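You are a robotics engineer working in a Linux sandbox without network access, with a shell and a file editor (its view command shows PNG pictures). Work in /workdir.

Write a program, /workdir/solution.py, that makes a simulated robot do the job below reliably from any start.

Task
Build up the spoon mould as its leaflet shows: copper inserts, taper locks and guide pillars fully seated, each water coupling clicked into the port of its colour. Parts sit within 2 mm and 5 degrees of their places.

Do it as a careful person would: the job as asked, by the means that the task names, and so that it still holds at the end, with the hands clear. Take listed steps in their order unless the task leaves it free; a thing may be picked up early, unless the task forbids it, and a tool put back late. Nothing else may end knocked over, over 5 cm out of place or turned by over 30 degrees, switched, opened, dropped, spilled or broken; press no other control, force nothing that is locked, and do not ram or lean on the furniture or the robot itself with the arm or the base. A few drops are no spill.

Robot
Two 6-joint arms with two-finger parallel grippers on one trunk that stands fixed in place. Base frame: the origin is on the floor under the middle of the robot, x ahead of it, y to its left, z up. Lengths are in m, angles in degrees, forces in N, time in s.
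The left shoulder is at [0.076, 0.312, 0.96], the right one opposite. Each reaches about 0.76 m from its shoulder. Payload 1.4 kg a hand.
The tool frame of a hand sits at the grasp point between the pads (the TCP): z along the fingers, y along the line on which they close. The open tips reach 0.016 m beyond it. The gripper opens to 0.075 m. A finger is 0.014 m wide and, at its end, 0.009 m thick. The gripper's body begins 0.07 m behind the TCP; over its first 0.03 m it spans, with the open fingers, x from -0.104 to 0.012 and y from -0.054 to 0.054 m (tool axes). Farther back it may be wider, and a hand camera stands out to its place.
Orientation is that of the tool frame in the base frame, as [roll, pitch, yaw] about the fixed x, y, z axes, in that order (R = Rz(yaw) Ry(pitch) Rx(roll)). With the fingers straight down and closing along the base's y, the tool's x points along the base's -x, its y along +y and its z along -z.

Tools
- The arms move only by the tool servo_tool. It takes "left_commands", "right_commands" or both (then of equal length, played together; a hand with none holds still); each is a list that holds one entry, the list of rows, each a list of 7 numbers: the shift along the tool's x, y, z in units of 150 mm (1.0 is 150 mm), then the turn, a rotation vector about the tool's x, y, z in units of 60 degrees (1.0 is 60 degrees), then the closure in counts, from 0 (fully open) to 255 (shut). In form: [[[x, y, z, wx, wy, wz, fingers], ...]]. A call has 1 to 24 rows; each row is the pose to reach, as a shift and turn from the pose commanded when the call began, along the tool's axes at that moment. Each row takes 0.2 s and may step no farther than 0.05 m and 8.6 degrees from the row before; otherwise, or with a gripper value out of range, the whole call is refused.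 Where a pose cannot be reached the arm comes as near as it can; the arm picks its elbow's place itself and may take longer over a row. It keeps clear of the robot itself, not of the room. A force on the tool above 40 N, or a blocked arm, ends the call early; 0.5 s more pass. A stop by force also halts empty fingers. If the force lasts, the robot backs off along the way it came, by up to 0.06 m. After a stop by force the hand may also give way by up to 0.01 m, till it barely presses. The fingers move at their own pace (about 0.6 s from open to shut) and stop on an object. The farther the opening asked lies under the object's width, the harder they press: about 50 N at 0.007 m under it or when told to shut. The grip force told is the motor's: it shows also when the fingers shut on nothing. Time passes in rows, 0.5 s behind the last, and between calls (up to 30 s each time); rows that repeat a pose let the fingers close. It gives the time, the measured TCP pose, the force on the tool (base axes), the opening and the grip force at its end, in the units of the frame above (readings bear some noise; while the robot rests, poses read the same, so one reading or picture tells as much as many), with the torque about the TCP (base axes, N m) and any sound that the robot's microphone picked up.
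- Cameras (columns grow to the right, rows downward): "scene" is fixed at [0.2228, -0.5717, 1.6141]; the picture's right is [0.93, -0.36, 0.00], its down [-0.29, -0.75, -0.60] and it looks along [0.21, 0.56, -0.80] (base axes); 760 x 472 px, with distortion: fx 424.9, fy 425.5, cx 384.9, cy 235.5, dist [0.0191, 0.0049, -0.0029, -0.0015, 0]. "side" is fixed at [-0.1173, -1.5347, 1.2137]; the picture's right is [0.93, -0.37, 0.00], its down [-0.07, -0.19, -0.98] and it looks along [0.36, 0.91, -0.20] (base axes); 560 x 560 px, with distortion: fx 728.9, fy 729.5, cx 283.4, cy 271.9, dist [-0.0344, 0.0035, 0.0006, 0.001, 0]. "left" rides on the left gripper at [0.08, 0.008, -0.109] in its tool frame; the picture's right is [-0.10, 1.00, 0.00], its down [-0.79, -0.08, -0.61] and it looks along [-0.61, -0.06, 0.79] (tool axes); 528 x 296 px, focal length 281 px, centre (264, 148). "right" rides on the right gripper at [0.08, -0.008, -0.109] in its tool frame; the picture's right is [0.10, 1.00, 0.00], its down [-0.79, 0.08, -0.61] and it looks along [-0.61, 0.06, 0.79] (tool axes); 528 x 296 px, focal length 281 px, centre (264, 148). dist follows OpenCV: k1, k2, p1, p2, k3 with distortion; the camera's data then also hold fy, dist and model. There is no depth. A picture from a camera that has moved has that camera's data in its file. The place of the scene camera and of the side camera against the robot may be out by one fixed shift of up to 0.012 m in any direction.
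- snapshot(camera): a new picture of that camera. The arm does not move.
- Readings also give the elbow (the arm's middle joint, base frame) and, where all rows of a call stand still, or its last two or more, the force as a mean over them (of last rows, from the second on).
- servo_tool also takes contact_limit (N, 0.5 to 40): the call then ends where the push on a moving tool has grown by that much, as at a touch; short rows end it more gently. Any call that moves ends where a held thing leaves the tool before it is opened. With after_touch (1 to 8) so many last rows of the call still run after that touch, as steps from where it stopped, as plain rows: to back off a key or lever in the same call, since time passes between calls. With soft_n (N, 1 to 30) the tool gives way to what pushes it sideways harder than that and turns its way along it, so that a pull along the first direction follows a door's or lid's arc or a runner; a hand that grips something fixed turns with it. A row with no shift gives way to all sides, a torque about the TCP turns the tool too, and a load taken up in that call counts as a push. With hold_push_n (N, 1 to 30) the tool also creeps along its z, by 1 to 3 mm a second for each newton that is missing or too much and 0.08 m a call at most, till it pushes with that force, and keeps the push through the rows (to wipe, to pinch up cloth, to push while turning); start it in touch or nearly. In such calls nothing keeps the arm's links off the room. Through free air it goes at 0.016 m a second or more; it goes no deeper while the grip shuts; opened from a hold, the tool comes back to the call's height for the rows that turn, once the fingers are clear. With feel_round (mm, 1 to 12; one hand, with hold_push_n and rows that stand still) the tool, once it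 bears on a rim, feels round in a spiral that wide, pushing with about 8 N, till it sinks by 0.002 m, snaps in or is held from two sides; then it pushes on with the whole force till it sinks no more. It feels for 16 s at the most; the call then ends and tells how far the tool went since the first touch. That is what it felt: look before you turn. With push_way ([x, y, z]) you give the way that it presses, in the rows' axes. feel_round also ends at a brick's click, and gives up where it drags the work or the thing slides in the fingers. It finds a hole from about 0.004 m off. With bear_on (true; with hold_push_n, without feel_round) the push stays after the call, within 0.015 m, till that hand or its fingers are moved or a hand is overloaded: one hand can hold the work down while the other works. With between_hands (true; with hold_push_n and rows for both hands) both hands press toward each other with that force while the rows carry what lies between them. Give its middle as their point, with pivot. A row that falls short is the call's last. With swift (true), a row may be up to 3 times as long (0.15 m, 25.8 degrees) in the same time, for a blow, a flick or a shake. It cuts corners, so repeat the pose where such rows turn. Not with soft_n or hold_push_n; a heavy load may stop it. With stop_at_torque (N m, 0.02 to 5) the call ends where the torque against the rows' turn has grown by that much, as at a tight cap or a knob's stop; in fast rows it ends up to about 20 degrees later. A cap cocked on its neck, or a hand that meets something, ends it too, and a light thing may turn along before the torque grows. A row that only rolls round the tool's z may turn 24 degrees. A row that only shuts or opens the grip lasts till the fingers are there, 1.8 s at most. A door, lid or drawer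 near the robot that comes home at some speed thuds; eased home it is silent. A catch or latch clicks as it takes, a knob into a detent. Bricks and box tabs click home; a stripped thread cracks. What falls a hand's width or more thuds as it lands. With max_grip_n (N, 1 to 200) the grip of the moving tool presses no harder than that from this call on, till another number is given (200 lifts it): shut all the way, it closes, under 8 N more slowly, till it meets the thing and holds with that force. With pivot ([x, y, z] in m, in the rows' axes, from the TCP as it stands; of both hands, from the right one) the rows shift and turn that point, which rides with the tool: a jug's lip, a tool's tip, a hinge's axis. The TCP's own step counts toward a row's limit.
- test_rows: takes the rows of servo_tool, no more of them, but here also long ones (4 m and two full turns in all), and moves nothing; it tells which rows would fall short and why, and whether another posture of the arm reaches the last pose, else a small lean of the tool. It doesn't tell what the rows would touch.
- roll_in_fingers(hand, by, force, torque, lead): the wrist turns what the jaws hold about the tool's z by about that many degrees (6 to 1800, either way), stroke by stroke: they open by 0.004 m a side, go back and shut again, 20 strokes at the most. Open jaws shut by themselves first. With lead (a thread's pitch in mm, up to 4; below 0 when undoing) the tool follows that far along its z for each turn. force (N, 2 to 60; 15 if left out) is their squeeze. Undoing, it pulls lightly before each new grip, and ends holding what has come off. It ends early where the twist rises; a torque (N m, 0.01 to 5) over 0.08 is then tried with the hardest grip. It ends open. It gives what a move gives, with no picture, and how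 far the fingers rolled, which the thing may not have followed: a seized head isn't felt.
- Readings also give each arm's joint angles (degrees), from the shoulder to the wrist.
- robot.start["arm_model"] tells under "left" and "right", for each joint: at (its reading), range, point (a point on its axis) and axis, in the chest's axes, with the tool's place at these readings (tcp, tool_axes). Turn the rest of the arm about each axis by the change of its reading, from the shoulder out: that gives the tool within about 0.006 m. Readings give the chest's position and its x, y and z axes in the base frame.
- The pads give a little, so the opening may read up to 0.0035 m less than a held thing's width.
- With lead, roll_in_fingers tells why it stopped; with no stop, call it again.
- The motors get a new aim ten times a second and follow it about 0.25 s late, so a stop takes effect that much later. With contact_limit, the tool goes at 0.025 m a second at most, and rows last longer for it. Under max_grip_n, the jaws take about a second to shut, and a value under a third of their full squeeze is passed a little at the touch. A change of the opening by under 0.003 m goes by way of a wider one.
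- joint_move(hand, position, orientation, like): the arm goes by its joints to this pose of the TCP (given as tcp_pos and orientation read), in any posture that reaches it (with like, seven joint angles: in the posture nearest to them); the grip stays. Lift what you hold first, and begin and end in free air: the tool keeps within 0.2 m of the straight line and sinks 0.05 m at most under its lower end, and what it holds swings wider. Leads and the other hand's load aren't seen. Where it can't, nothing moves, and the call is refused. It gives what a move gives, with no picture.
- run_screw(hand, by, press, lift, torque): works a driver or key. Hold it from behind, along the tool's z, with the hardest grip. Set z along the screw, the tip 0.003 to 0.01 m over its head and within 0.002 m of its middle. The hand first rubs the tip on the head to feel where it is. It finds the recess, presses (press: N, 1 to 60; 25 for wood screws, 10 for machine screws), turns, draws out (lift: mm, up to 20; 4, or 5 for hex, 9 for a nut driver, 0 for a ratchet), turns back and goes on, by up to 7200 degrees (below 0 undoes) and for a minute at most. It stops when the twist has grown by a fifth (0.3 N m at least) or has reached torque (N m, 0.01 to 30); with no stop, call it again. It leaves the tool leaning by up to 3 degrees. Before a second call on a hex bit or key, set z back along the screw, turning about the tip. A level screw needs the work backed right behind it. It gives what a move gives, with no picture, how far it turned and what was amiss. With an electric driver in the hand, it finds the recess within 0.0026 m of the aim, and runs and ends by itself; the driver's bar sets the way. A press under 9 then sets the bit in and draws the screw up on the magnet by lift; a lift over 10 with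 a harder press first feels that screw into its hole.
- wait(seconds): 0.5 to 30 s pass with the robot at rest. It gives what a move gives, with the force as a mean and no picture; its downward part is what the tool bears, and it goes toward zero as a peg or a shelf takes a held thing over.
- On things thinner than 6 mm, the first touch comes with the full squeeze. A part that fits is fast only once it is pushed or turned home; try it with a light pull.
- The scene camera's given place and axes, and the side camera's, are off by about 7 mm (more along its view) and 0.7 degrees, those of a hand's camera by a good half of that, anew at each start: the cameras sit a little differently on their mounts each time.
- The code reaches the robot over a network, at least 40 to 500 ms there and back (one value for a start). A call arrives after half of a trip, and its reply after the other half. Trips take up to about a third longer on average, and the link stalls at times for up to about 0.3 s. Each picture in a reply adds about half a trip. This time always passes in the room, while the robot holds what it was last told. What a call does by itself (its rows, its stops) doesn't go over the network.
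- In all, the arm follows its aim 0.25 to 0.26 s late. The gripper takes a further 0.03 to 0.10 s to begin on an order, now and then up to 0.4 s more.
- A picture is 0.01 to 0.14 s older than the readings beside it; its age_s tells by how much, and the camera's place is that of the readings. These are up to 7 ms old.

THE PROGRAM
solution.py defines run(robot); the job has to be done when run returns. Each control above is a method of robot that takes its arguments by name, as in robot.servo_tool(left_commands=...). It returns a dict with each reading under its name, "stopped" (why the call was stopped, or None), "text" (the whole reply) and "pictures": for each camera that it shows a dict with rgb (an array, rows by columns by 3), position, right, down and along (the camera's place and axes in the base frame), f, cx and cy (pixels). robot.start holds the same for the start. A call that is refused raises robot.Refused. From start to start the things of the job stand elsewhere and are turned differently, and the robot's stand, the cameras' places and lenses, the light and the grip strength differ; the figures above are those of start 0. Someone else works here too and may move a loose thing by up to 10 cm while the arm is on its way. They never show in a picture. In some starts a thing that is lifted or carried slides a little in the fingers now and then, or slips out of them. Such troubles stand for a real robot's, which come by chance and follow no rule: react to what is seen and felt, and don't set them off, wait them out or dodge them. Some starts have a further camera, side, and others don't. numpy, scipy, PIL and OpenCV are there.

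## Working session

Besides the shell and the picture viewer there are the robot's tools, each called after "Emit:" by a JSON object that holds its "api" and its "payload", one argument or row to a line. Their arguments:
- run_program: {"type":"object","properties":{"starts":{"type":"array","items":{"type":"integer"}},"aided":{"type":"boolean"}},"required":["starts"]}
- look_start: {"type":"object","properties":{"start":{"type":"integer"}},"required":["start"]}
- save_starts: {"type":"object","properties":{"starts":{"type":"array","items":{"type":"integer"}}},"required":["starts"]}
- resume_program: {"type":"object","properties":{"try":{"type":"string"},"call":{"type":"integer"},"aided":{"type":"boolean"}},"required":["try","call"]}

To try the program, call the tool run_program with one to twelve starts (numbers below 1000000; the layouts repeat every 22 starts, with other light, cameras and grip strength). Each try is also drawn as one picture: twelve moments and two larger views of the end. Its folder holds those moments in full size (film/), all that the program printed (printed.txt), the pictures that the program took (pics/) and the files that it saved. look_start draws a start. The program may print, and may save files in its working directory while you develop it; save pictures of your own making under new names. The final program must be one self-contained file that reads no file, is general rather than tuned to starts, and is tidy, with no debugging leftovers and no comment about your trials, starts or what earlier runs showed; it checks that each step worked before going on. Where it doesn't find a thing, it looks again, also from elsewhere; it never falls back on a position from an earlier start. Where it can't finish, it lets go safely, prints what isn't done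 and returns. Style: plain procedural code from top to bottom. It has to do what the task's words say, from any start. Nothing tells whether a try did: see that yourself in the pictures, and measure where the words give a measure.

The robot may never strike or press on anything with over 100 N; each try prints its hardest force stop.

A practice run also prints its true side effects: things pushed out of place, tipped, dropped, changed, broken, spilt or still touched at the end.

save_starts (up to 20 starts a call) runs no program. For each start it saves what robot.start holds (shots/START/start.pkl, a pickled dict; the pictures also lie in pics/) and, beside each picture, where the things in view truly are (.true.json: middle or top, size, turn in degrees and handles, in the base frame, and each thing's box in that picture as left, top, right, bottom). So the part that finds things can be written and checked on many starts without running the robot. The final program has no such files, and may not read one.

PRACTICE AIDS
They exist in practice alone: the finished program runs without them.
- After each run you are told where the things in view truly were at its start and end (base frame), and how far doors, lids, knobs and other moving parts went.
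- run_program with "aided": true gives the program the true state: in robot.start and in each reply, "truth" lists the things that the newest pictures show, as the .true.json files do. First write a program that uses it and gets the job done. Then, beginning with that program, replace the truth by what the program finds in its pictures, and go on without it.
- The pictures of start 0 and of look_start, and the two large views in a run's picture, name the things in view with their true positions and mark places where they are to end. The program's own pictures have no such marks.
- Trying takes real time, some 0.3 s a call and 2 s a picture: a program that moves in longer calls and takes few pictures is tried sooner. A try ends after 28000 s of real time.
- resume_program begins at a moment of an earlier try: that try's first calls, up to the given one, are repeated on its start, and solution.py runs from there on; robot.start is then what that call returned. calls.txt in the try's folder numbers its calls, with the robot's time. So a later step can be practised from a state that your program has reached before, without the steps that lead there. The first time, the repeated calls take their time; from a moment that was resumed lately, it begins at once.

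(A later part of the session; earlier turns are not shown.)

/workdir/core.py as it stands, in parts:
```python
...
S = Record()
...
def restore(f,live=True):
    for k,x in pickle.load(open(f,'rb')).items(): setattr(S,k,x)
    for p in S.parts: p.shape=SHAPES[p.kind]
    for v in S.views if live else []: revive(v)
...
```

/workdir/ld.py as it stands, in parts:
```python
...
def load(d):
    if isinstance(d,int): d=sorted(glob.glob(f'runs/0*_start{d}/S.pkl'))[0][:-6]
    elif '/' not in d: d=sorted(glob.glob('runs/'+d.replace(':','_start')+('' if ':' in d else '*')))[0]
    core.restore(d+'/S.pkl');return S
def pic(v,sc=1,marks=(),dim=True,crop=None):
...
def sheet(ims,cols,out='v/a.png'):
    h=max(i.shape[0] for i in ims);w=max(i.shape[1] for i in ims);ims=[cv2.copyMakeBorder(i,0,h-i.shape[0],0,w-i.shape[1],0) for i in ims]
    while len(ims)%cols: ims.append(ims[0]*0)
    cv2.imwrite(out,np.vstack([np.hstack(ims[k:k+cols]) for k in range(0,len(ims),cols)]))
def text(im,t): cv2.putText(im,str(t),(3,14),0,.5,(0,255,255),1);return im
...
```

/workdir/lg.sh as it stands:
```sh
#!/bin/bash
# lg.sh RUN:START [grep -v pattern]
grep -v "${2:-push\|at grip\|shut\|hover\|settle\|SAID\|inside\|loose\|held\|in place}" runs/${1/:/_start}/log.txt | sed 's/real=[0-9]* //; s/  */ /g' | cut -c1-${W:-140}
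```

Emit:
{"api": "run_program", "payload": {
  "starts": [115,117,120,121,123,124]
}}

```text
start 115: the program ran to its end; ended at 749 s after 359 calls; force stops 0; side effects: none; picture: runs/025_start115/film.png
truly, at the start (base frame, m): cavity insert middle [0.64, 0.09, 0.752], turned -80.0 degrees; cavity insert middle [0.347, 0.11, 0.752], turned -56.0 degrees; cavity insert middle [0.387, -0.141, 0.752], turned 132.0 degrees; cavity insert middle [0.359, -0.003, 0.752], turned 36.0 degrees; guide pillar middle [0.648, 0.008, 0.778], turned 109.0 degrees; guide pillar middle [0.594, -0.06, 0.778], turned -4.0 degrees; guide pillar middle [0.501, -0.228, 0.778], turned 82.0 degrees; thick guide pillar middle [0.648, -0.195, 0.778], turned -140.0 degrees; taper lock middle [0.422, 0.368, 0.757], turned 23.0 degrees; taper lock middle [0.335, 0.204, 0.757], turned -65.0 degrees; blue water coupling middle [0.386, 0.289, 0.763], turned 117.0 degrees; red water coupling middle [0.488, 0.316, 0.763], turned -70.0 degrees; blue hose plug middle [0.346, -0.338, 0.747], turned 180.0 degrees; yellow hose plug middle [0.386, -0.338, 0.747], turned 180.0 degrees; blue hose plug middle [0.426, -0.338, 0.747], turned 180.0 degrees; yellow hose plug middle [0.466, -0.338, 0.747], turned 180.0 degrees
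truly, at the end (base frame, m): cavity insert middle [0.494, 0.053, 0.779], turned -90.0 degrees; cavity insert middle [0.556, 0.147, 0.779], turned 90.0 degrees; cavity insert middle [0.494, 0.147, 0.779], turned 90.0 degrees; cavity insert middle [0.556, 0.053, 0.779], turned -90.0 degrees; guide pillar middle [0.459, 0.202, 0.792], turned 124.0 degrees; guide pillar middle [0.591, 0.202, 0.792], turned -64.0 degrees; guide pillar middle [0.591, -0.002, 0.792], turned 82.0 degrees; thick guide pillar middle [0.459, -0.002, 0.792], turned -51.0 degrees; taper lock middle [0.453, 0.1, 0.786], turned -37.0 degrees; taper lock middle [0.597, 0.1, 0.786], turned 25.0 degrees; blue water coupling middle [0.501, 0.248, 0.783], turned -153.0 degrees; red water coupling middle [0.549, 0.248, 0.783], turned -71.0 degrees; blue hose plug middle [0.346, -0.338, 0.747], turned 180.0 degrees; yellow hose plug middle [0.386, -0.338, 0.747], turned 180.0 degrees; blue hose plug middle [0.426, -0.338, 0.747], turned 180.0 degrees; yellow hose plug middle [0.466, -0.338, 0.747], turned 180.0 degrees
Trying again: the fingers did not get to the part
The mould is built up.
END [t=748 real=903 cpu=125 m=476 v=77]

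start 117: the program ran to its end; ended at 1259 s after 492 calls; force stops 0; side effects: none; picture: runs/025_start117/film.png
truly, at the start (base frame, m): cavity insert middle [0.416, 0.199, 0.752], turned -167.0 degrees; cavity insert middle [0.364, 0.003, 0.752], turned -116.0 degrees; cavity insert middle [0.349, 0.107, 0.752], turned 70.0 degrees; cavity insert middle [0.355, -0.125, 0.752], turned -54.0 degrees; guide pillar middle [0.628, -0.005, 0.778], turned -119.0 degrees; guide pillar middle [0.365, -0.211, 0.778], turned -111.0 degrees; guide pillar middle [0.389, -0.038, 0.75], turned -95.0 degrees; thick guide pillar middle [0.742, -0.27, 0.778], turned -59.0 degrees; taper lock middle [0.37, 0.261, 0.757], turned -142.0 degrees; taper lock middle [0.552, 0.288, 0.757], turned 35.0 degrees; blue water coupling middle [0.548, 0.197, 0.755], turned 143.0 degrees; red water coupling middle [0.631, 0.195, 0.763], turned 0.0 degrees
truly, at the end (base frame, m): cavity insert middle [0.556, 0.047, 0.779], turned 90.0 degrees; cavity insert middle [0.556, -0.047, 0.779], turned -90.0 degrees; cavity insert middle [0.494, 0.047, 0.779], turned 90.0 degrees; cavity insert middle [0.494, -0.047, 0.779], turned -90.0 degrees; guide pillar middle [0.591, -0.102, 0.792], turned -163.0 degrees; guide pillar middle [0.591, 0.102, 0.792], turned -126.0 degrees; guide pillar middle [0.459, 0.102, 0.792], turned 28.0 degrees; thick guide pillar middle [0.459, -0.102, 0.792], turned -101.0 degrees; taper lock middle [0.597, 0.0, 0.786], turned 127.0 degrees; taper lock middle [0.453, 0.0, 0.786], turned -25.0 degrees; blue water coupling middle [0.501, 0.148, 0.783], turned -52.0 degrees; red water coupling middle [0.549, 0.148, 0.783], turned 156.0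 degrees; blue hose plug middle [0.346, -0.438, 0.747], turned 180.0 degrees; yellow hose plug middle [0.386, -0.438, 0.747], turned 180.0 degrees; blue hose plug middle [0.426, -0.438, 0.747], turned 180.0 degrees; yellow hose plug middle [0.466, -0.438, 0.747], turned 180.0 degrees
Trying again: the left arm was stopped: stopped in row 10 (left hand): the held thing left the tool; the commanded pose is now the measured one
Trying again: the left arm was stopped: stopped in row 9 (left hand): the held thing left the tool; the commanded pose is now the measured one
The mould is built up.
END [t=1259 real=1639 cpu=391 m=479 v=119]

start 120: the program ran to its end; ended at 729 s after 377 calls; force stops 0; side effects: none; picture: runs/025_start120/film.png
truly, at the start (base frame, m): cavity insert middle [0.451, 0.003, 0.752], turned -102.0 degrees; cavity insert middle [0.373, 0.277, 0.752], turned 55.0 degrees; cavity insert middle [0.526, -0.262, 0.752], turned 60.0 degrees; cavity insert middle [0.418, -0.124, 0.752], turned 62.0 degrees; guide pillar middle [0.723, -0.197, 0.778], turned 50.0 degrees; guide pillar middle [0.704, -0.153, 0.778], turned 96.0 degrees; guide pillar middle [0.459, -0.259, 0.778], turned -76.0 degrees; thick guide pillar middle [0.689, -0.097, 0.778], turned 20.0 degrees; taper lock middle [0.523, 0.341, 0.757], turned 114.0 degrees; taper lock middle [0.436, 0.207, 0.757], turned -14.0 degrees; blue water coupling middle [0.689, 0.047, 0.763], turned -138.0 degrees; red water coupling middle [0.487, 0.283, 0.763], turned 139.0 degrees; blue hose plug middle [0.396, -0.388, 0.747], turned 180.0 degrees; yellow hose plug middle [0.436, -0.388, 0.747], turned 180.0 degrees; blue hose plug middle [0.476, -0.388, 0.747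], turned 180.0 degrees; yellow hose plug middle [0.516, -0.388, 0.747], turned 180.0 degrees
truly, at the end (base frame, m): cavity insert middle [0.606, 0.003, 0.779], turned -90.0 degrees; cavity insert middle [0.544, 0.097, 0.779], turned 90.0 degrees; cavity insert middle [0.544, 0.003, 0.779], turned -90.0 degrees; cavity insert middle [0.606, 0.097, 0.779], turned 90.0 degrees; guide pillar middle [0.509, 0.152, 0.792], turned 66.0 degrees; guide pillar middle [0.641, -0.052, 0.792], turned 80.0 degrees; guide pillar middle [0.641, 0.152, 0.792], turned -73.0 degrees; thick guide pillar middle [0.509, -0.052, 0.792], turned -11.0 degrees; taper lock middle [0.503, 0.05, 0.786], turned 70.0 degrees; taper lock middle [0.647, 0.05, 0.786], turned 15.0 degrees; blue water coupling middle [0.551, 0.198, 0.783], turned 162.0 degrees; red water coupling middle [0.599, 0.198, 0.783], turned -160.0 degrees; blue hose plug middle [0.396, -0.388, 0.747], turned 180.0 degrees; yellow hose plug middle [0.436, -0.388, 0.747], turned 180.0 degrees; blue hose plug middle [0.476, -0.388, 0.747], turned 180.0 degrees; yellow hose plug middle [0.516, -0.388, 0.747], turned 180.0 degrees
The mould is built up.
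END [t=729 real=929 cpu=127 m=482 v=78]

start 121: the program ran to its end; ended at 757 s after 354 calls; force stops 0; side effects: none; picture: runs/025_start121/film.png
truly, at the start (base frame, m): cavity insert middle [0.337, 0.157, 0.752], turned -165.0 degrees; cavity insert middle [0.363, 0.009, 0.752], turned -167.0 degrees; cavity insert middle [0.377, -0.299, 0.752], turned 37.0 degrees; cavity insert middle [0.345, -0.098, 0.752], turned -70.0 degrees; guide pillar middle [0.4, -0.116, 0.778], turned -94.0 degrees; guide pillar middle [0.604, -0.192, 0.778], turned -156.0 degrees; guide pillar middle [0.693, -0.244, 0.778], turned -180.0 degrees; thick guide pillar middle [0.514, -0.157, 0.778], turned 24.0 degrees; taper lock middle [0.684, 0.268, 0.757], turned -88.0 degrees; taper lock middle [0.454, 0.278, 0.757], turned -6.0 degrees; blue water coupling middle [0.556, 0.185, 0.75], turned -68.0 degrees; red water coupling middle [0.406, 0.238, 0.763], turned 60.0 degrees; blue hose plug middle [0.346, -0.438, 0.747], turned 180.0 degrees; yellow hose plug middle [0.386, -0.438, 0.747], turned 180.0 degrees; blue hose plug middle [0.426, -0.438, 0.747], turned 180.0 degrees; yellow hose plug middle [0.466, -0.438, 0.747], turned 180.0 degrees
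truly, at the end (base frame, m): cavity insert middle [0.494, 0.047, 0.779], turned 90.0 degrees; cavity insert middle [0.556, 0.047, 0.779], turned 90.0 degrees; cavity insert middle [0.556, -0.047, 0.779], turned -90.0 degrees; cavity insert middle [0.494, -0.047, 0.779], turned -90.0 degrees; guide pillar middle [0.591, 0.102, 0.792], turned -5.0 degrees; guide pillar middle [0.591, -0.102, 0.792], turned -171.0 degrees; guide pillar middle [0.459, 0.102, 0.792], turned -104.0 degrees; thick guide pillar middle [0.459, -0.102, 0.792], turned 159.0 degrees; taper lock middle [0.453, 0.0, 0.786], turned -103.0 degrees; taper lock middle [0.597, 0.0, 0.786], turned -51.0 degrees; blue water coupling middle [0.553, 0.19, 0.75], turned -67.0 degrees; red water coupling middle [0.549, 0.148, 0.784], turned 0.0 degrees; blue hose plug middle [0.346, -0.438, 0.747], turned 180.0 degrees; yellow hose plug middle [0.386, -0.438, 0.747], turned 180.0 degrees; blue hose plug middle [0.426, -0.438, 0.747], turned 180.0 degrees; yellow hose plug middle [0.466, -0.438, 0.747], turned 180.0 degrees
Trying again: the fingers did not get to the part
Not done: blue
END [t=757 real=997 cpu=182 m=477 v=76]

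start 123: the program ran to its end; ended at 829 s after 392 calls; force stops 0; side effects: none; picture: runs/025_start123/film.png
truly, at the start (base frame, m): cavity insert middle [0.362, 0.093, 0.752], turned -7.0 degrees; cavity insert middle [0.368, 0.237, 0.752], turned 136.0 degrees; cavity insert middle [0.396, -0.127, 0.752], turned 151.0 degrees; cavity insert middle [0.354, -0.237, 0.752], turned -139.0 degrees; guide pillar middle [0.648, -0.061, 0.778], turned -48.0 degrees; guide pillar middle [0.545, -0.236, 0.778], turned 63.0 degrees; guide pillar middle [0.324, -0.163, 0.778], turned -108.0 degrees; thick guide pillar middle [0.451, -0.275, 0.778], turned -72.0 degrees; taper lock middle [0.641, 0.037, 0.757], turned 145.0 degrees; taper lock middle [0.455, 0.255, 0.757], turned -72.0 degrees; blue water coupling middle [0.65, 0.218, 0.75], turned -73.0 degrees; red water coupling middle [0.378, 0.327, 0.763], turned 156.0 degrees; blue hose plug middle [0.346, -0.388, 0.747], turned 180.0 degrees; yellow hose plug middle [0.386, -0.388, 0.747], turned 180.0 degrees; blue hose plug middle [0.426, -0.388, 0.747], turned 180.0 degrees; yellow hose plug middle [0.466, -0.388, 0.747], turned 180.0 degrees
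truly, at the end (base frame, m): cavity insert middle [0.494, 0.003, 0.779], turned -90.0 degrees; cavity insert middle [0.556, 0.097, 0.779], turned 90.0 degrees; cavity insert middle [0.494, 0.097, 0.779], turned 90.0 degrees; cavity insert middle [0.556, 0.003, 0.779], turned -90.0 degrees; guide pillar middle [0.459, 0.152, 0.792], turned -106.0 degrees; guide pillar middle [0.591, -0.052, 0.792], turned 156.0 degrees; guide pillar middle [0.591, 0.152, 0.792], turned -50.0 degrees; thick guide pillar middle [0.459, -0.052, 0.792], turned 153.0 degrees; taper lock middle [0.453, 0.05, 0.786], turned 139.0 degrees; taper lock middle [0.597, 0.05, 0.786], turned -132.0 degrees; blue water coupling middle [0.501, 0.199, 0.783], turned -169.0 degrees; red water coupling middle [0.549, 0.199, 0.783], turned -173.0 degrees; blue hose plug middle [0.346, -0.388, 0.747], turned 180.0 degrees; yellow hose plug middle [0.386, -0.388, 0.747], turned 180.0 degrees; blue hose plug middle [0.426, -0.388, 0.747], turned 180.0 degrees; yellow hose plug middle [0.466, -0.388, 0.747], turned 180.0 degrees
The mould is built up.
END [t=829 real=1074 cpu=177 m=479 v=86]

start 124: the program ran to its end; ended at 857 s after 432 calls; force stops 0; side effects: none; picture: runs/025_start124/film.png
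truly, at the start (base frame, m): cavity insert middle [0.568, 0.278, 0.752], turned -146.0 degrees; cavity insert middle [0.487, 0.055, 0.752], turned -10.0 degrees; cavity insert middle [0.488, 0.155, 0.752], turned -143.0 degrees; cavity insert middle [0.513, -0.16, 0.752], turned -39.0 degrees; guide pillar middle [0.428, -0.109, 0.778], turned 82.0 degrees; guide pillar middle [0.615, -0.273, 0.778], turned 161.0 degrees; guide pillar middle [0.509, -0.295, 0.778], turned 13.0 degrees; thick guide pillar middle [0.805, -0.292, 0.778], turned 132.0 degrees; taper lock middle [0.438, -0.006, 0.757], turned 22.0 degrees; taper lock middle [0.692, 0.193, 0.757], turned -118.0 degrees; blue water coupling middle [0.477, 0.273, 0.763], turned 40.0 degrees; red water coupling middle [0.476, -0.067, 0.763], turned 1.0 degrees; blue hose plug middle [0.446, -0.438, 0.747], turned 180.0 degrees; yellow hose plug middle [0.486, -0.438, 0.747], turned 180.0 degrees; blue hose plug middle [0.526, -0.438, 0.747], turned 180.0 degrees; yellow hose plug middle [0.566, -0.438, 0.747], turned 180.0 degrees
truly, at the end (base frame, m): cavity insert middle [0.594, 0.047, 0.779], turned 90.0 degrees; cavity insert middle [0.594, -0.047, 0.779], turned -90.0 degrees; cavity insert middle [0.656, 0.047, 0.779], turned 90.0 degrees; cavity insert middle [0.656, -0.047, 0.779], turned -90.0 degrees; guide pillar middle [0.691, 0.102, 0.792], turned 52.0 degrees; guide pillar middle [0.559, 0.102, 0.792], turned -110.0 degrees; guide pillar middle [0.691, -0.102, 0.792], turned -1.0 degrees; thick guide pillar middle [0.559, -0.102, 0.792], turned 86.0 degrees; taper lock middle [0.697, 0.0, 0.786], turned 120.0 degrees; taper lock middle [0.553, 0.0, 0.786], turned -80.0 degrees;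 blue water coupling middle [0.601, 0.148, 0.783], turned -4.0 degrees; red water coupling middle [0.649, 0.148, 0.783], turned 2.0 degrees; blue hose plug middle [0.446, -0.438, 0.747], turned 180.0 degrees; yellow hose plug middle [0.486, -0.438, 0.747], turned 180.0 degrees; blue hose plug middle [0.526, -0.438, 0.747], turned 180.0 degrees; yellow hose plug middle [0.566, -0.438, 0.747], turned 180.0 degrees
The mould is built up.
END [t=856 real=1085 cpu=144 m=484 v=80]
```

```bash
cd /workdir; cp -r src bak/src_run025; grep -n "MOVE blue" -A14 runs/025_start121/log.txt | cut -c1-200 | head -60; echo; ./lg.sh 025:117 "push\|at grip\|shut\|hover\|settle\|SAID\|inside\|loose\|held\|in place\|lined\|sunk" | tail -n +12
```

```text
127:MOVE blue [ 10.  176.6] -> [-212.2  239. ] left 25.8 (1, (0, 110.0, 41.5), 14.3, 11.5) [t=456 real=660 cpu=128 m=477 v=47]
128-   loose 0.91 0.92 102 0.67 [-0.6 -0.5 -0.2] [True]
129-   lined [ 0.3  3.  -0.2] [-0.3 -0.2  0.5 -0.4 -0.  -0.1] [ 1.  1.  1. -1.  1.  1.]
130-   lined [ 1.5 -0.6  2.3] [ 0.  -0.2 -0.  -0.2  0.  -0. ] [ 1.  1.  1. -1.  1.  1.]
131-   lined [ 0.6 -0.6  1.2] [ 0.1  0.1 -0.4  0.3  0.   0. ] [ 1.  1.  1. -1.  1.  1.]
132-   sunk [-1.5 -0.3  6.5] [ 0.1 -0.2 -1.1  2.   0.   0.2]
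133-   at grip [-2.  -0.2  5.5]
134-Trying again: the fingers did not get to the part
135:MOVE blue [  9.4 176.1] -> [-209.9  163.5] left 31.1 (1, (0, 110.0, 41.5), 18.6, 11.5) [t=488 real=698 cpu=143 m=477 v=48]
136-   loose 0.42 0.92 98 0.67 [-2.3  4.4 -0.3] [True]
137-MOVE pillar [-124.5 -115.9] -> [ 66. 102.] left 0.3 (0, (0, 30.0, 45), 0.0, 0.2) [t=504 real=714 cpu=147 m=477 v=49]
138-   loose 0.94 0.93 79 0.44 [-0.7 -0.3 -1.7] [False]
139-   lined [ 1.7 -0.  -0.1] [-0.2  0.2 -0.2 -0.1 -0.2 -0.2] [ 1.  1.  1. -1.  1.  1.]
140-   lined [1.2 0.1 2.5] [-0.1 -0.2 -0.2  0.1 -0.1  0. ] [ 1.  1.  1. -1.  1.  1.]
141-   lined [0.6 1.2 0.1] [-0.1 -0.3  0.5 -0.3  0.   0.1] [ 1.  1.  1. -1.  1.  1.]
142-   sunk [0.6 0.9 0.2] [-0.1 -0.  -0.   0.1  0.1  0.1]
143-   at grip [0.6 0.9 0.2]
144-   shut 0.0147
145-   hover [ 4.4 -2.8 14. ] True [-0.1 -0.3 -0.  -0.4  0.2 -0.6]
146-   held 0.87 66 [ 0.1  0.1 -0.1 -2.5  0.  -1.1] 0.82 68 [ 0.1  2.1 -0.1 -4.4 -0.   3. ]
147-   settle [2.0, 1.5, 1.1, 1.3, 0.6] down [-0.2  0.  -2.5] lean 0.8 depth 26
148-   push 2 [ 0.2 -0.3 -8.4] [7.2, -2.8, -4.6]
149-   push 3 [ 0.5 -0.1 -1.5] [-1.1, 0.3, 6.7]

 stock blue fallen=True merit 0.74 views 6 colour 0.69 at [ 24. 196.7 -25.4] lean 60 looked=False [0.74, 0.72]
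 stock pillar fallen=True merit 0.85 views 5 colour 0.80 at [-136. -38.1 -29.5] lean 95 looked=False [0.85, 0.68, 0.63, 0.57]
 stock blue fallen=True merit 0.74 views 6 colour 0.69 at [ 24. 196.7 -25.4] lean 60 looked=False [0.74, 0.72]
 stock pillar fallen=True merit 0.86 views 7 colour 0.85 at [-136.1 -38.2 -29.6] lean 94 looked=True [0.86, 0.67, 0.61, 0.55]
 stock blue fallen=True merit 0.73 views 8 colour 0.71 at [ 23.7 196.7 -25.2] lean 61 looked=True [0.73, 0.73]
MOVE insert [-108.8 198.8] -> [31. 47.] left 0.8 (0, (180, 50.0, 24.3), 0.0, 0.8) [t=158 cpu=159 m=479 v=19]
MOVE insert [-160.9 3.4] -> [ 31. -47.] right 0.6 (0, (180, 40.0, 24.3), 0.0, 0.6) [t=223 cpu=164 m=479 v=23]
MOVE insert [-175.9 107. ] -> [-31. 47.] left 0.0 (0, (180, 20.0, 24.3), 0.0, 0.0) [t=284 cpu=169 m=479 v=29]
MOVE insert [-169.8 -124.6] -> [-31. -47.] right 0.0 (0, (180, 20.0, 24.3), 0.0, 0.0) [t=332 cpu=173 m=479 v=34]
MOVE lock [-154. 260.7] -> [72. 0.] left 1.3 (0, (0, 40.0, 18.5), 0.0, 1.3) [t=381 cpu=177 m=479 v=39]
MOVE lock [ 27. 287.5] -> [-72. 0.] left 0.6 (0, (0, 20.0, 18.5), 0.0, 0.6) [t=431 cpu=182 m=479 v=43]
MOVE red [106.2 193.9] -> [ 24. 147.8] left 2.4 (0, (0, 30.0, 29), 2.0, 0.4) [t=488 cpu=186 m=479 v=48]
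 stock red fallen=True merit 0.74 views 2 colour 0.80 at [106. 243.2 -31.6] lean 96 looked=False [0.74, 0.65]
 gap? blue [ 28.9 177.3] [4 4] 0.72 60
 stock red fallen=True merit 0.65 views 4 colour 0.89 at [106. 243. -30.4] lean 94 looked=True [0.65, 0.64]
MOVE red [102.9 265.8] -> [-123.5 194.9] left 18.1 (1, 'ends', 5.6, 11.5) [t=530 cpu=212 m=479 v=53]
 stock red fallen=True merit 0.71 views 2 colour 0.80 at [105.5 243.2 -31. ] lean 94 looked=False [0.71, 0.68]
 stock red fallen=True merit 0.49 views 2 colour 0.80 at [ 17.3 160.1 6.3] lean 125 looked=False [0.49, 0.48]
 gap? blue [ 28.9 177.3] [4 4] 0.71 59
 stock red fallen=True merit 0.68 views 4 colour 0.89 at [105.3 243.2 -30.6] lean 93 looked=True [0.68, 0.64]
 stock red fallen=True merit 0.50 views 3 colour 0.86 at [ 13.6 162.7 9.9] lean 55 looked=False [0.5, 0.45]
MOVE red [104.5 266.1] -> [-123.5 194.9] left 19.9 (1, 'ends', 7.4, 11.5) [t=573 cpu=238 m=479 v=58]
 down [ 2.2 -2.7 -2.5] 90.08503651614316 90.0
 down [ 2.2 -2.7 -2.5]
MOVE red [-116. 190.6] -> [ 24. 147.8] left 4.7 (0, (0, 60.0, 29), 2.6, 1.1) [t=618 cpu=240 m=479 v=61]
 stock red fallen=False merit 0.45 views 2 colour 0.80 at [-143.1 91.6 -17. ] lean 0 looked=False [0.45]
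 stock red fallen=True merit 0.67 views 2 colour 0.80 at [-135.5 90.2 -30.2] lean 95 looked=False [0.67, 0.64]
 stock red fallen=True merit 0.79 views 4 colour 0.78 at [-136. 90.8 -29. ] lean 89 looked=True [0.79, 0.73]
MOVE red [-135.7 113.8] -> [ 24. 147.8] left 11.1 (0, (0, 67.5, 41.5), 7.7, 1.4) [t=657 cpu=254 m=479 v=66]
MOVE blue [ 28.9 177.3] -> [-24. 147.8] left 5.3 (0, (0, -30.0, 29), 4.5, 0.8) [t=718 cpu=259 m=479 v=70]
 stock blue fallen=True merit 0.80 views 2 colour 0.60 at [ 23.8 196.8 -25.3] lean 120 looked=False [0.8, 0.8]
 stock blue fallen=True merit 0.80 views 4 colour 0.67 at [ 23.4 196.9 -24.8] lean 119 looked=True [0.8, 0.78]
MOVE blue [ 18.8 216.4] -> [-179.3 158.7] left 14.1 (1, (0, 140.0, 23.5), 1.8, 12.3) [t=741 cpu=285 m=479 v=75]
 stock blue fallen=True merit 0.74 views 2 colour 0.60 at [ 24.4 196.7 -26. ] lean 120 looked=False [0.74, 0.72]
 stock blue fallen=False merit 0.44 views 4 colour 0.67 at [ 14.4 202.3 -17.4] lean 0 looked=True [0.44]
 stock blue fallen=True merit 0.75 views 4 colour 0.67 at [ 23.6 196.7 -25.1] lean 119 looked=True [0.75, 0.74]
MOVE blue [ 18.9 216.3] -> [-179.3 158.7] left 14.1 (1, (0, 140.0, 23.5), 1.9, 12.3) [t=787 cpu=313 m=479 v=80]
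 down [ 1.6 -2. -0.5] 89.87516577497037 90.0
 down [ 1.6 -2. -0.5]
 stock blue fallen=False merit 0.43 views 2 colour 0.80 at [-169.2 179.9 -17.1] lean 0 looked=False [0.43]
 stock blue fallen=True merit 0.69 views 2 colour 0.80 at [-161.1 174.8 -30. ] lean 114 looked=False [0.69, 0.61]
 stock blue fallen=True merit 0.78 views 4 colour 0.89 at [-161.3 175. -29.9] lean 89 looked=True [0.78, 0.67]
MOVE blue [-144.5 190.8] -> [-24. 147.8] left 3.7 (0, (0, -40.0, 29), 2.3, 1.4) [t=870 cpu=334 m=479 v=87]
 stock blue fallen=False merit 0.40 views 2 colour 0.80 at [-168.5 180.1 -17. ] lean 0 looked=False [0.4]
 stock blue fallen=True merit 0.72 views 2 colour 0.80 at [-161.1 174.6 -31.2] lean 112 looked=False [0.72, 0.61]
 stock blue fallen=True merit 0.78 views 4 colour 0.89 at [-161.6 175. -29.5] lean 89 looked=True [0.78, 0.67]
MOVE blue [-145. 190.9] -> [-24. 147.8] left 3.6 (0, (0, -40.0, 29), 2.3, 1.4) [t=908 cpu=356 m=479 v=92]
MOVE pillar [-160. -210.5] -> [ 66. 102.] left 0.4 (0, (0, 35.0, 45), 0.0, 0.4) [t=975 cpu=361 m=479 v=96]
MOVE pillar [103. -5.] -> [ 66. -102.] right 2.7 (0, (0, 45.0, 64), 2.1, 0.6) [t=1033 cpu=364 m=479 v=100]
MOVE pillar [-98.2 -39.5] -> [-66. 102.] left 1.2 (0, (0, -50.0, 54), 0.5, 0.8) [t=1101 cpu=373 m=479 v=105]
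MOVE pillar [-99.5 -39.6] -> [-66. 102.] left 5.3 (0, (0, -40.0, 45), 4.7, 0.5) [t=1114 cpu=374 m=479 v=106]
MOVE thick [ 215.8 -269.4] -> [ -66. -102.] right 1.3 (0, (0, 55.0, 54), 0.5, 0.9) [t=1170 cpu=378 m=479 v=111]
The mould is built up.
END [t=1259 cpu=391 m=479 v=119]
```

```bash
cd /workdir && grep -h "MOVE\|lined\|sunk\|at grip\|Trying" runs/025_start115/log.txt | sed 's/\[t=.*//; s/  */ /g' | cut -c1-150
```

```text
MOVE insert [-177.6 9.8] -> [31. 47.] left 0.1 (0, (0, -15.0, 24.3), 0.0, 0.1) 
 lined [-1.5 -0.1 -1.6] [ 0.1 0.3 0. 0.1 -0.1 0.1] [-1. 1. 1. -1. 1. 1.]
 lined [ 0.2 -0.9 1.9] [ 0.1 -0.1 -0.2 0.3 -0. -0.1] [-1. 1. 1. -1. 1. 1.]
 sunk [ 0.1 -0.3 2.2] [ 0. -0.2 -0.2 0.4 0. -0. ]
 at grip [-0.4 0.3 -0.4]
MOVE insert [-165.7 -103. ] -> [ 31. -47.] left 0.5 (0, (0, 40.0, 24.3), 0.0, 0.5) 
 lined [-2.5 -1.5 -0.9] [ 0.4 -0.1 0.3 -0.3 -0. -0.2] [-1. 1. 1. -1. 1. -1.]
 lined [-0.1 -0.2 -0.1] [ 0. 0.1 -0.2 0.2 0. -0.2] [-1. 1. 1. -1. 1. -1.]
 sunk [0.1 1.2 0.4] [-0.1 0. -0.1 0.3 0.1 -0.1]
 at grip [0.1 1.2 0.4]
MOVE insert [-137.3 -241.1] -> [-31. 47.] left 0.6 (0, (180, 25.0, 24.3), 0.5, 0.1) 
 lined [-0.5 -3. 2.5] [ 0.2 -0. -0.4 0. 0. -0.2] [-1. 1. 1. -1. 1. 1.]
 lined [-0.1 0.2 -1.1] [ 0. 0.4 -0.5 0.4 0. -0.1] [-1. 1. 1. -1. 1. 1.]
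 sunk [-0.2 1.4 -1.3] [-0.1 0.3 -0.4 0.6 0. -0.1]
 at grip [-0.2 1.4 -1.3]
MOVE insert [115. -9.7] -> [-31. -47.] left 9.2 (0, (90, 35.0, 24.3), 7.6, 1.6) 
MOVE insert [115.3 -10. ] -> [-31. -47.] left 8.3 (0, (90, 35.0, 24.3), 6.7, 1.6) 
 lined [-2.2 -1.1 -1.1] [ 0.2 -0.8 1.8 -1. -0.1 -0.5] [-1. 1. 1. -1. 1. -1.]
 lined [2.5 0.6 6.1] [-0.1 -0.3 -0.6 0.3 0.4 0.1] [-1. 1. 1. -1. 1. -1.]
 lined [-2.8 0.7 -1.7] [ 0. -0.1 0.4 0.4 -0.1 0.1] [-1. 1. 1. -1. 1. -1.]
 lined [ 1.3 -0.7 0.2] [ 0.1 0.1 -0.2 -0.2 0.2 0.1] [-1. 1. 1. -1. 1. -1.]
 sunk [ 3. -0.7 2.7] [ 0. 0.4 -1.3 0.4 0.3 0.1]
 at grip [ 4.3 -0.4 -0.6]
MOVE lock [-189.7 104. ] -> [72. -0.] left 1.0 (0, (0, 25.0, 18.5), 0.0, 1.0) 
 lined [-1.6 -1.6 -0.8] [ 0.4 -0.1 0.4 -0.4 -0. -0. ] [-1. 1. 1. -1. -1. -1.]
 lined [-1.6 0.2 -0.5] [-0.2 0. 0.2 0.1 -0.3 -0. ] [-1. 1. 1. -1. -1. -1.]
 lined [ 0.5 0.7 -0.8] [ 0. 0.3 -0.2 0.1 0.3 -0.1] [-1. 1. 1. -1. -1. -1.]
 sunk [ 0.4 0.9 -0.2] [-0.1 0.2 -0.3 0.4 0.2 -0.2]
 at grip [ 0.4 0.9 -0.2]
MOVE lock [-102.2 267.4] -> [-72. 0.] left 0.6 (0, (0, 20.0, 18.5), 0.0, 0.6) 
 lined [-0.3 1.5 0.7] [-0.4 -0.1 -0.1 0.1 -0.3 -0.1] [ 1. 1. 1. -1. 1. -1.]
 lined [ 0.9 0.4 -1.6] [ 0.1 0.5 -0.3 -0.1 0.3 -0.1] [ 1. 1. 1. -1. 1. -1.]
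 sunk [-1.2 -0.5 -2.6] [ 0.2 0.5 -0. -0. 0.4 -0. ]
 at grip [-1.2 -0.5 -2.6]
MOVE red [-36.4 216.6] -> [ 24. 147.8] left 1.7 (0, (0, 0.0, 23.5), 0.0, 1.7) 
 lined [1.5 0. 1.4] [-0.1 -0.3 0.2 -0.5 -0.2 -0.2] [ 1. 1. 1. -1. 1. -1.]
 lined [-0.3 1.7 -0.2] [-0.1 0. -0.1 0.1 0.3 0.1] [ 1. 1. 1. -1. 1. -1.]
 lined [0.1 0.3 0. ] [-0.1 -0.1 0.2 -0.3 -0.2 -0.2] [ 1. 1. 1. -1. 1. -1.]
 sunk [-0.1 0.1 -1.2] [-0.1 0.1 0.2 -0.3 -0.2 -0.1]
 at grip [-0.1 0.1 -1.2]
MOVE blue [-138.8 188.7] -> [-24. 147.8] left 1.7 (0, (0, 0.0, 23.5), 0.0, 1.7) 
 lined [ 1.4 -0.2 -0.4] [-0. 0.2 -0.2 -0.1 -0.1 -0. ] [ 1. 1. 1. -1. 1. -1.]
 lined [-1.9 1.5 -1.6] [-0.2 -0. 0.5 -0.3 0.1 0.1] [ 1. 1. 1. -1. 1. -1.]
 lined [1. 0.2 0.5] [-0.2 -0. -0.1 -0. -0.3 -0.1] [ 1. 1. 1. -1. 1. -1.]
 sunk [ 2.4 -0.8 1.1] [ 0. 0. -0.5 0.1 -0.3 -0.2]
 at grip [ 2.4 -0.8 1.1]
MOVE pillar [ 68.5 -159.7] -> [ 66. 102.] left 0.7 (0, (0, 45.0, 45), 0.0, 0.6) 
 lined [ 0.4 -1.6 4.8] [ 0.1 -0.5 0.1 -0.1 -0.2 -0. ] [-1. 1. 1. -1. 1. -1.]
 lined [ 0.3 -0.7 -0.3] [ 0. -0. 0.2 -0.5 0. -0.1] [-1. 1. 1. -1. 1. -1.]
 sunk [ 0.8 -0. -0.2] [-0. 0. 0.1 -0.4 0. -0.2]
 at grip [ 0.8 -0. -0.2]
MOVE pillar [ -24.1 -327.1] -> [ 66. -102.] right 0.4 (0, (0, 35.0, 45), 0.0, 0.4) 
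 lined [-1.2 0.1 -1.9] [ 0.2 0.1 0.3 -0.3 0.4 -0. ] [-1. 1. 1. -1. -1. -1.]
 lined [-0.7 0.7 0.5] [ 0.1 -0.2 0.1 0. -0.1 -0.2] [-1. 1. 1. -1. -1. -1.]
 sunk [-0.5 0.8 1. ] [ 0.1 -0.1 -0.2 0.6 -0.2 -0.3]
 at grip [-0.5 0.8 1. ]
MOVE pillar [122.4 -91.9] -> [-66. 102.] left 1.9 (0, (0, 45.0, 54), 1.2, 0.6) 
 lined [ 2.1 -3.7 7.9] [ 0.2 -0.1 -1.2 0.3 -0.1 -0.1] [-1. 1. 1. -1. 1. -1.]
 lined [-3.6 0.9 -5.1] [ 0.1 -0.9 2.6 -1.2 0.1 -0.1] [-1. 1. 1. -1. 1. -1.]
 lined [-1.4 0.6 -9.9] [ 0. 0.8 0.3 -0.4 0.2 0.2] [-1. 1. 1. -1. 1. -1.]
 lined [ 1. -0.1 1.6] [-0.1 0. -0.3 -0. -0.2 -0. ] [-1. 1. 1. -1. 1. -1.]
 sunk [ 4.2 -1. 12.1] [-0.1 -0.2 -1.9 1.2 -0.2 -0.2]
 at grip [ 4.2 -1. 12.1]
Trying again: the fingers did not get to the part
MOVE pillar [122.8 -92.3] -> [-66. 102.] right 3.9 (0, (0, 45.0, 64), 2.3, 0.6) 
 lined [-1.2 2. 1.7] [ 0.3 -0.3 0.2 -0.1 0.3 0.2] [-1. 1. 1. -1. 1. 1.]
 lined [-1.4 2.4 -0.2] [ 0.2 -0.3 0.8 -0.7 -0.1 0. ] [-1. 1. 1. -1. 1. 1.]
 lined [ 0.4 0.1 -2.1] [-0. 0.5 -0.5 0.2 -0.1 -0.3] [-1. 1. 1. -1. 1. 1.]
 sunk [ 0.2 -0.7 -0.5] [-0. 0.3 -0.6 0.6 0.1 0.1]
 at grip [ 0.2 -0.7 -0.5]
MOVE thick [ 122.5 -293.8] -> [ -66. -102.] right 0.3 (0, (0, 30.0, 45), 0.0, 0.2) 
 lined [ 0.4 -3.9 -1.2] [-0.4 -0.4 1.1 -0.9 0. -0.1] [ 1. 1. 1. -1. 1. 1.]
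 lined [-2.1 -2.2 -6.8] [-0.2 0.7 -0.1 0.3 0. 0. ] [ 1. 1. 1. -1. 1. 1.]
 lined [ 1.7 -0.2 4.5] [-0. -0.4 -0.1 -0.1 0.1 -0. ] [ 1. 1. 1. -1. 1. 1.]
 lined [-2.1 0.3 -3.7] [0.1 0.2 0.3 0.1 0.2 0.2] [ 1. 1. 1. -1. 1. 1.]
 lined [1.6 1.5 1.5] [ 0.1 0.2 -0.7 0.2 0.1 -0. ] [ 1. 1. 1. -1. 1. 1.]
 sunk [3.5 2.2 6.1] [ 0.2 -0. -1.2 0.5 0.1 0.2]
 at grip [ 1.6 1.7 -1.5]
```

```bash
cd /workdir && cat > t50.py <<'EOF'
from ld import *
core.restore('runs/025_start115/S.pkl',False)
L=[l for l in S.log if l[0] in('drive','follow')]
last=0
for l in L:
    if l[0]=='drive':
        last=l[5]
        if float(sys.argv[1])<l[5]<float(sys.argv[2]): print(f'{l[5]:.1f}',l[1][0],'aim',l[2],'read-aim',l[3]-l[2])
EOF
grep "MOVE pillar\|MOVE thick" runs/025_start115/log.txt | cut -c1-140; python t50.py 590 630
```

```text
MOVE pillar [  68.5 -159.7] -> [ 66. 102.] left 0.7 (0, (0, 45.0, 45), 0.0, 0.6) [t=478 real=619 cpu=95 m=476 v=55]
MOVE pillar [ -24.1 -327.1] -> [  66. -102.] right 0.4 (0, (0, 35.0, 45), 0.0, 0.4) [t=536 real=684 cpu=103 m=476 v=59]
MOVE pillar [122.4 -91.9] -> [-66. 102.] left 1.9 (0, (0, 45.0, 54), 1.2, 0.6) [t=580 real=727 cpu=106 m=476 v=63]
MOVE pillar [122.8 -92.3] -> [-66. 102.] right 3.9 (0, (0, 45.0, 64), 2.3, 0.6) [t=606 real=750 cpu=108 m=476 v=64]
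MOVE thick [ 122.5 -293.8] -> [ -66. -102.] right 0.3 (0, (0, 30.0, 45), 0.0, 0.2) [t=662 real=811 cpu=112 m=476 v=68]
591.6 l aim [ 24.06  69.1   39.83  27.9   74.62 -11.88] read-aim [ 0.07 -1.19 -0.6   1.67  1.12 -0.68]
594.7 l aim [ 23.36  69.58  38.68  28.46  77.43 -13.61] read-aim [ 0.56 -1.48 -1.74  1.66 -1.32  0.9 ]
597.1 l aim [ 23.19  69.62  39.64  28.19  77.47 -13.54] read-aim [ 0.62 -2.33  1.07  0.39 -1.17  0.79]
599.3 l aim [ 23.11  70.31  37.58  29.15  77.36 -13.44] read-aim [ 0.64 -1.38  0.88  0.24 -1.03  1.03]
601.6 l aim [ 23.08  69.69  37.32  29.46  77.23 -13.61] read-aim [ 0.55 -1.52  0.56  0.29 -1.26  0.96]
603.3 l aim [ 23.13  71.94  42.24  22.29  77.26 -13.57] read-aim [ 0.51 -1.74 -1.07  1.53 -1.31  0.79]
604.5 l aim [ 23.13  71.94  42.24  22.29  77.26 -13.57] read-aim [ 0.51 -1.69 -1.06  1.38 -0.92  0.82]
606.0 l aim [ 23.59  66.8   33.59  32.43  76.22 -12.85] read-aim [ 0.11  2.8  -1.09 -0.13 -0.12  0.15]
612.1 l aim [-27.63  -3.98 102.56  80.84  91.38 -28.14] read-aim [ 0.31  1.06 -1.09 -0.52 -1.18  0.71]
617.4 r aim [27.92 64.59 48.34 19.59 86.47 -0.49] read-aim [ 0.16 -1.91 -0.38  1.31  0.93 -0.85]
620.5 r aim [27.54 65.27 47.1  20.08 89.18 -0.22] read-aim [ 0.35 -1.98 -0.61  1.35 -0.92 -0.77]
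622.9 r aim [27.32 65.49 46.92 20.15 88.94 -0.38] read-aim [ 0.51 -2.24  0.13  0.68 -1.07 -0.77]
625.3 r aim [27.15 65.74 46.29 20.7  89.01 -0.42] read-aim [ 0.45 -1.71 -0.54  1.05 -1.15 -1.04]
626.9 r aim [27.18 67.95 50.03 14.76 89.03 -0.4 ] read-aim [ 0.45 -1.89 -0.64  1.41 -0.98 -0.71]
628.0 r aim [27.18 67.95 50.03 14.76 89.03 -0.4 ] read-aim [ 0.41 -1.91 -0.54  1.03 -1.09 -0.8 ]
```

```bash
cd /workdir && awk '/MOVE red/{f=1} /MOVE pillar/{f=0} f' runs/025_start117/log.txt | grep -v "stock\|lined" | sed 's/real=.*//; s/  */ /g' | cut -c1-170; grep -n "SAID\|Trying" runs/025_start117/log.txt | cut -c1-220
```

```text
MOVE red [106.2 193.9] -> [ 24. 147.8] left 2.4 (0, (0, 30.0, 29), 2.0, 0.4) [t=488 
 loose 0.94 0.94 101 0.67 [ 0.5 -0.5 -0.4] [True]
 sunk [ 2.3 -1.4 2.2] [ 0.1 -0.1 -0.2 -0.4 0. 0. ]
 at grip [ 3.1 -2.1 0.7]
 shut 0.0186
 SAID 509.8 stopped in row 10 (left hand): the held thing left the tool; the commanded pose is now the measured one
Trying again: the left arm was stopped: stopped in row 10 (left hand): the held thing left the tool; the commanded pose is now the measured one
 gap? blue [ 28.9 177.3] [4 4] 0.72 60
MOVE red [102.9 265.8] -> [-123.5 194.9] left 18.1 (1, 'ends', 5.6, 11.5) [t=530 
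 loose 0.68 0.65 60 0.0 [-1.4 0.1 -2.5] [False]
 gap? blue [ 28.9 177.3] [4 4] 0.71 59
MOVE red [104.5 266.1] -> [-123.5 194.9] left 19.9 (1, 'ends', 7.4, 11.5) [t=573 
 loose 0.62 0.62 60 0.0 [ 0.6 1.3 -0.2] [False]
 sunk [-0.1 1.4 1.1] [-0.1 -0.3 0.3 -0.1 0. 0. ]
 at grip [-0.1 1.4 1.1]
 shut 0.0446
 hover [ 6.3 -3.8 12.7] True [ 0.2 -0. 0.1 -0.4 0.5 0.9]
 held 0.57 71 [ 0.1 -0. -0.1 -2.6 -0.4 2.6] 0.56 80 [ 0. 8.1 -0.3 -8.2 -1.1 10.6]
 down [ 2.2 -2.7 -2.5] 90.08503651614316 90.0
 down [ 2.2 -2.7 -2.5]
 loose 0.38 0.75 102 0.33 [ 5.3 -1.6 0.4] [True]
MOVE red [-116. 190.6] -> [ 24. 147.8] left 4.7 (0, (0, 60.0, 29), 2.6, 1.1) [t=618 
 loose 0.83 0.76 105 0.67 [ 1.5 -1.5 -0.1] [True]
 sunk [-2.1 1.8 1.3] [ 0.2 0.1 -0.1 0.9 0.5 0.3]
 at grip [-1.9 1.7 1.1]
 shut 0.0182
 SAID 637.3 stopped in row 9 (left hand): the held thing left the tool; the commanded pose is now the measured one
Trying again: the left arm was stopped: stopped in row 9 (left hand): the held thing left the tool; the commanded pose is now the measured one
MOVE red [-135.7 113.8] -> [ 24. 147.8] left 11.1 (0, (0, 67.5, 41.5), 7.7, 1.4) [t=657 
 loose 0.75 0.77 102 0.67 [-0.1 -0.6 0. ] [True]
 sunk [-1.1 0.9 -0.4] [-0. -0. 0.2 -0. -0.1 0.2]
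 at grip [-1.1 0.9 -0.4]
 shut 0.0083
 hover [ 4.6 1.1 16.5] True [ 0.4 -0.2 0.3 -0.4 -0.4 -0.1]
 held 0.8 60 [-0. -0. 0.1 -1.3 0.7 0.8] 0.85 61 [-0.1 -1. 0.3 -2.9 0.2 4.9]
 settle [1.0, 0.2] down [-0.9 0.1 -1.7] lean 0.7 depth 14
 push 2 [-0.1 -0.8 3.2] [-7.3, -1.0, 4.3]
 push 8 [ 0.1 -0.2 2. ] [-1.1, 2.1, 12.5]
 SAID 707.5 heard: snap
 push 13 [-0.5 0.2 -2.9] [-0.7, 1.6, 15.9]
 in place 0.74 81 rise -0.3 lean 0.1 [-0.1 -0.2] [True]
MOVE blue [ 28.9 177.3] -> [-24. 147.8] left 5.3 (0, (0, -30.0, 29), 4.5, 0.8) [t=718 
 loose 0.82 0.82 39 0.0 [-1.5 -0.9 0.3] [True]
MOVE blue [ 18.8 216.4] -> [-179.3 158.7] left 14.1 (1, (0, 140.0, 23.5), 1.8, 12.3) [t=741 
 loose 0.81 0.76 53 0.0 [-0.2 -0.2 -0. ] [True]
MOVE blue [ 18.9 216.3] -> [-179.3 158.7] left 14.1 (1, (0, 140.0, 23.5), 1.9, 12.3) [t=787 
 loose 0.87 0.84 52 0.0 [-0.4 -0.6 -0.1] [True]
 sunk [-2.4 0.1 3.3] [-0.1 -0. -0.8 1.6 -0.3 -0.1]
 at grip [-3.1 -0.7 2. ]
 shut 0.0186
 hover [ 9.3 -9.2 14.9] False [ 0. 0. 0. -0.2 -0. -0.1]
 held 1.0 24 [ 0.1 0. 0. 0.3 -0. -0.4] 0.77 35 [ 0.1 -17.6 0.1 -10.1 -1.4 17.1]
 down [ 1.6 -2. -0.5] 89.87516577497037 90.0
 down [ 1.6 -2. -0.5]
 loose 0.83 0.83 53 0.0 [-0.8 0.4 0.3] [False]
MOVE blue [-144.5 190.8] -> [-24. 147.8] left 3.7 (0, (0, -40.0, 29), 2.3, 1.4) [t=870 
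 loose 0.81 0.81 64 0.0 [ 0.7 -1.5 2. ] [False]
MOVE blue [-145. 190.9] -> [-24. 147.8] left 3.6 (0, (0, -40.0, 29), 2.3, 1.4) [t=908 
 loose 0.84 0.84 64 0.0 [ 0.4 -1. 1.1] [False]
 sunk [-1.9 2. -1.3] [ 0.1 0.1 0.6 -0.6 0.4 -0.2]
 at grip [-1.9 2. -1.3]
 shut 0.0184
 hover [ 9.1 0.5 18.8] True [ 0. 0.1 0. -1.6 -0. 0.2]
 held 0.96 23 [ 0. 0. 0. -0.3 -0.4 1.4] 0.87 38 [ 0.1 -15.9 0.1 -9.7 -1.4 18.5]
 settle [2.9, 1.4, 1.9, 0.2] down [-1. 0.1 -2.3] lean 0.7 depth 14
 push 2 [ 0.6 -0.1 2.9] [-1.4, -0.2, 3.9]
 push 8 [0.3 0.5 1.7] [-5.7, 0.5, 11.1]
 SAID 959.4 heard: snap
 push 13 [-0.2 1.7 -5.2] [-4.5, 0.3, 13.3]
 in place 0.85 127 rise -0.5 lean 0.1 [ 0.1 -0.2] [True, True]
121:   SAID 509.8 stopped in row 10 (left hand): the held thing left the tool; the commanded pose is now the measured one
122:Trying again: the left arm was stopped: stopped in row 10 (left hand): the held thing left the tool; the commanded pose is now the measured one
152:   SAID 637.3 stopped in row 9 (left hand): the held thing left the tool; the commanded pose is now the measured one
153:Trying again: the left arm was stopped: stopped in row 9 (left hand): the held thing left the tool; the commanded pose is now the measured one
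170:   SAID 707.5 heard: snap
215:   SAID 959.4 heard: snap
```

```bash
cd /workdir && cat > t51.py <<'EOF'
from ld import *
load(sys.argv[1])
idx=eval(sys.argv[2])
ims=[]
for i in idx:
    v=S.views[i]
    ims.append(text(pic(v,1.4,[(getattr(v,'marks',[]),(0,255,255))],False),i))
sheet(ims,2)
EOF
python t51.py 025:121 "[47,48,2,7]"; grep stock runs/025_start121/log.txt | cut -c1-150
```

```text
   stock insert fallen=False merit 0.91 views 6 colour 0.83 at [-161.2    9.3  -28.1] lean 0 looked=False [0.91, 0.66]
   stock insert fallen=False merit 0.89 views 5 colour 0.84 at [-179.9  -97.9  -28.2] lean 0 looked=False [0.89, 0.66]
   stock insert fallen=False merit 0.87 views 4 colour 0.89 at [-188.   156.8  -28.4] lean 0 looked=False [0.87, 0.72]
   stock insert fallen=False merit 0.87 views 2 colour 0.80 at [-148.2 -298.4  -28.2] lean 0 looked=False [0.87, 0.68]
   stock lock fallen=False merit 0.94 views 8 colour 0.76 at [158.6 267.2 -22.2] lean 0 looked=False [0.94]
   stock lock fallen=False merit 0.92 views 4 colour 0.74 at [-71.5 277.6 -22. ] lean 0 looked=False [0.92]
   stock red fallen=False merit 0.87 views 3 colour 0.71 at [-119.2  237.3  -16.9] lean 0 looked=False [0.87]
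   stock pillar fallen=False merit 0.87 views 7 colour 0.93 at [-124.6 -115.9   -2.1] lean 0 looked=False [0.87, 0.5]
   stock thick fallen=False merit 0.86 views 8 colour 0.96 at [ -11.  -156.7   -2. ] lean 0 looked=False [0.86, 0.49]
   stock pillar fallen=False merit 0.77 views 8 colour 0.95 at [  78.7 -191.5   -1.9] lean 0 looked=False [0.77, 0.48]
   stock pillar fallen=False merit 0.74 views 6 colour 0.84 at [ 167.5 -243.7   -2. ] lean 0 looked=False [0.74, 0.49]
   stock blue fallen=True merit 0.78 views 4 colour 0.67 at [ 31.7 185.1 -30.7] lean 94 looked=False [0.78, 0.75]
   stock blue fallen=False merit 0.47 views 8 colour 0.56 at [ 26.7 191.5 -15.9] lean 0 looked=True [0.47]
   stock blue fallen=True merit 0.77 views 6 colour 0.77 at [ 31.4 185.  -30.9] lean 92 looked=True [0.77, 0.75]
```

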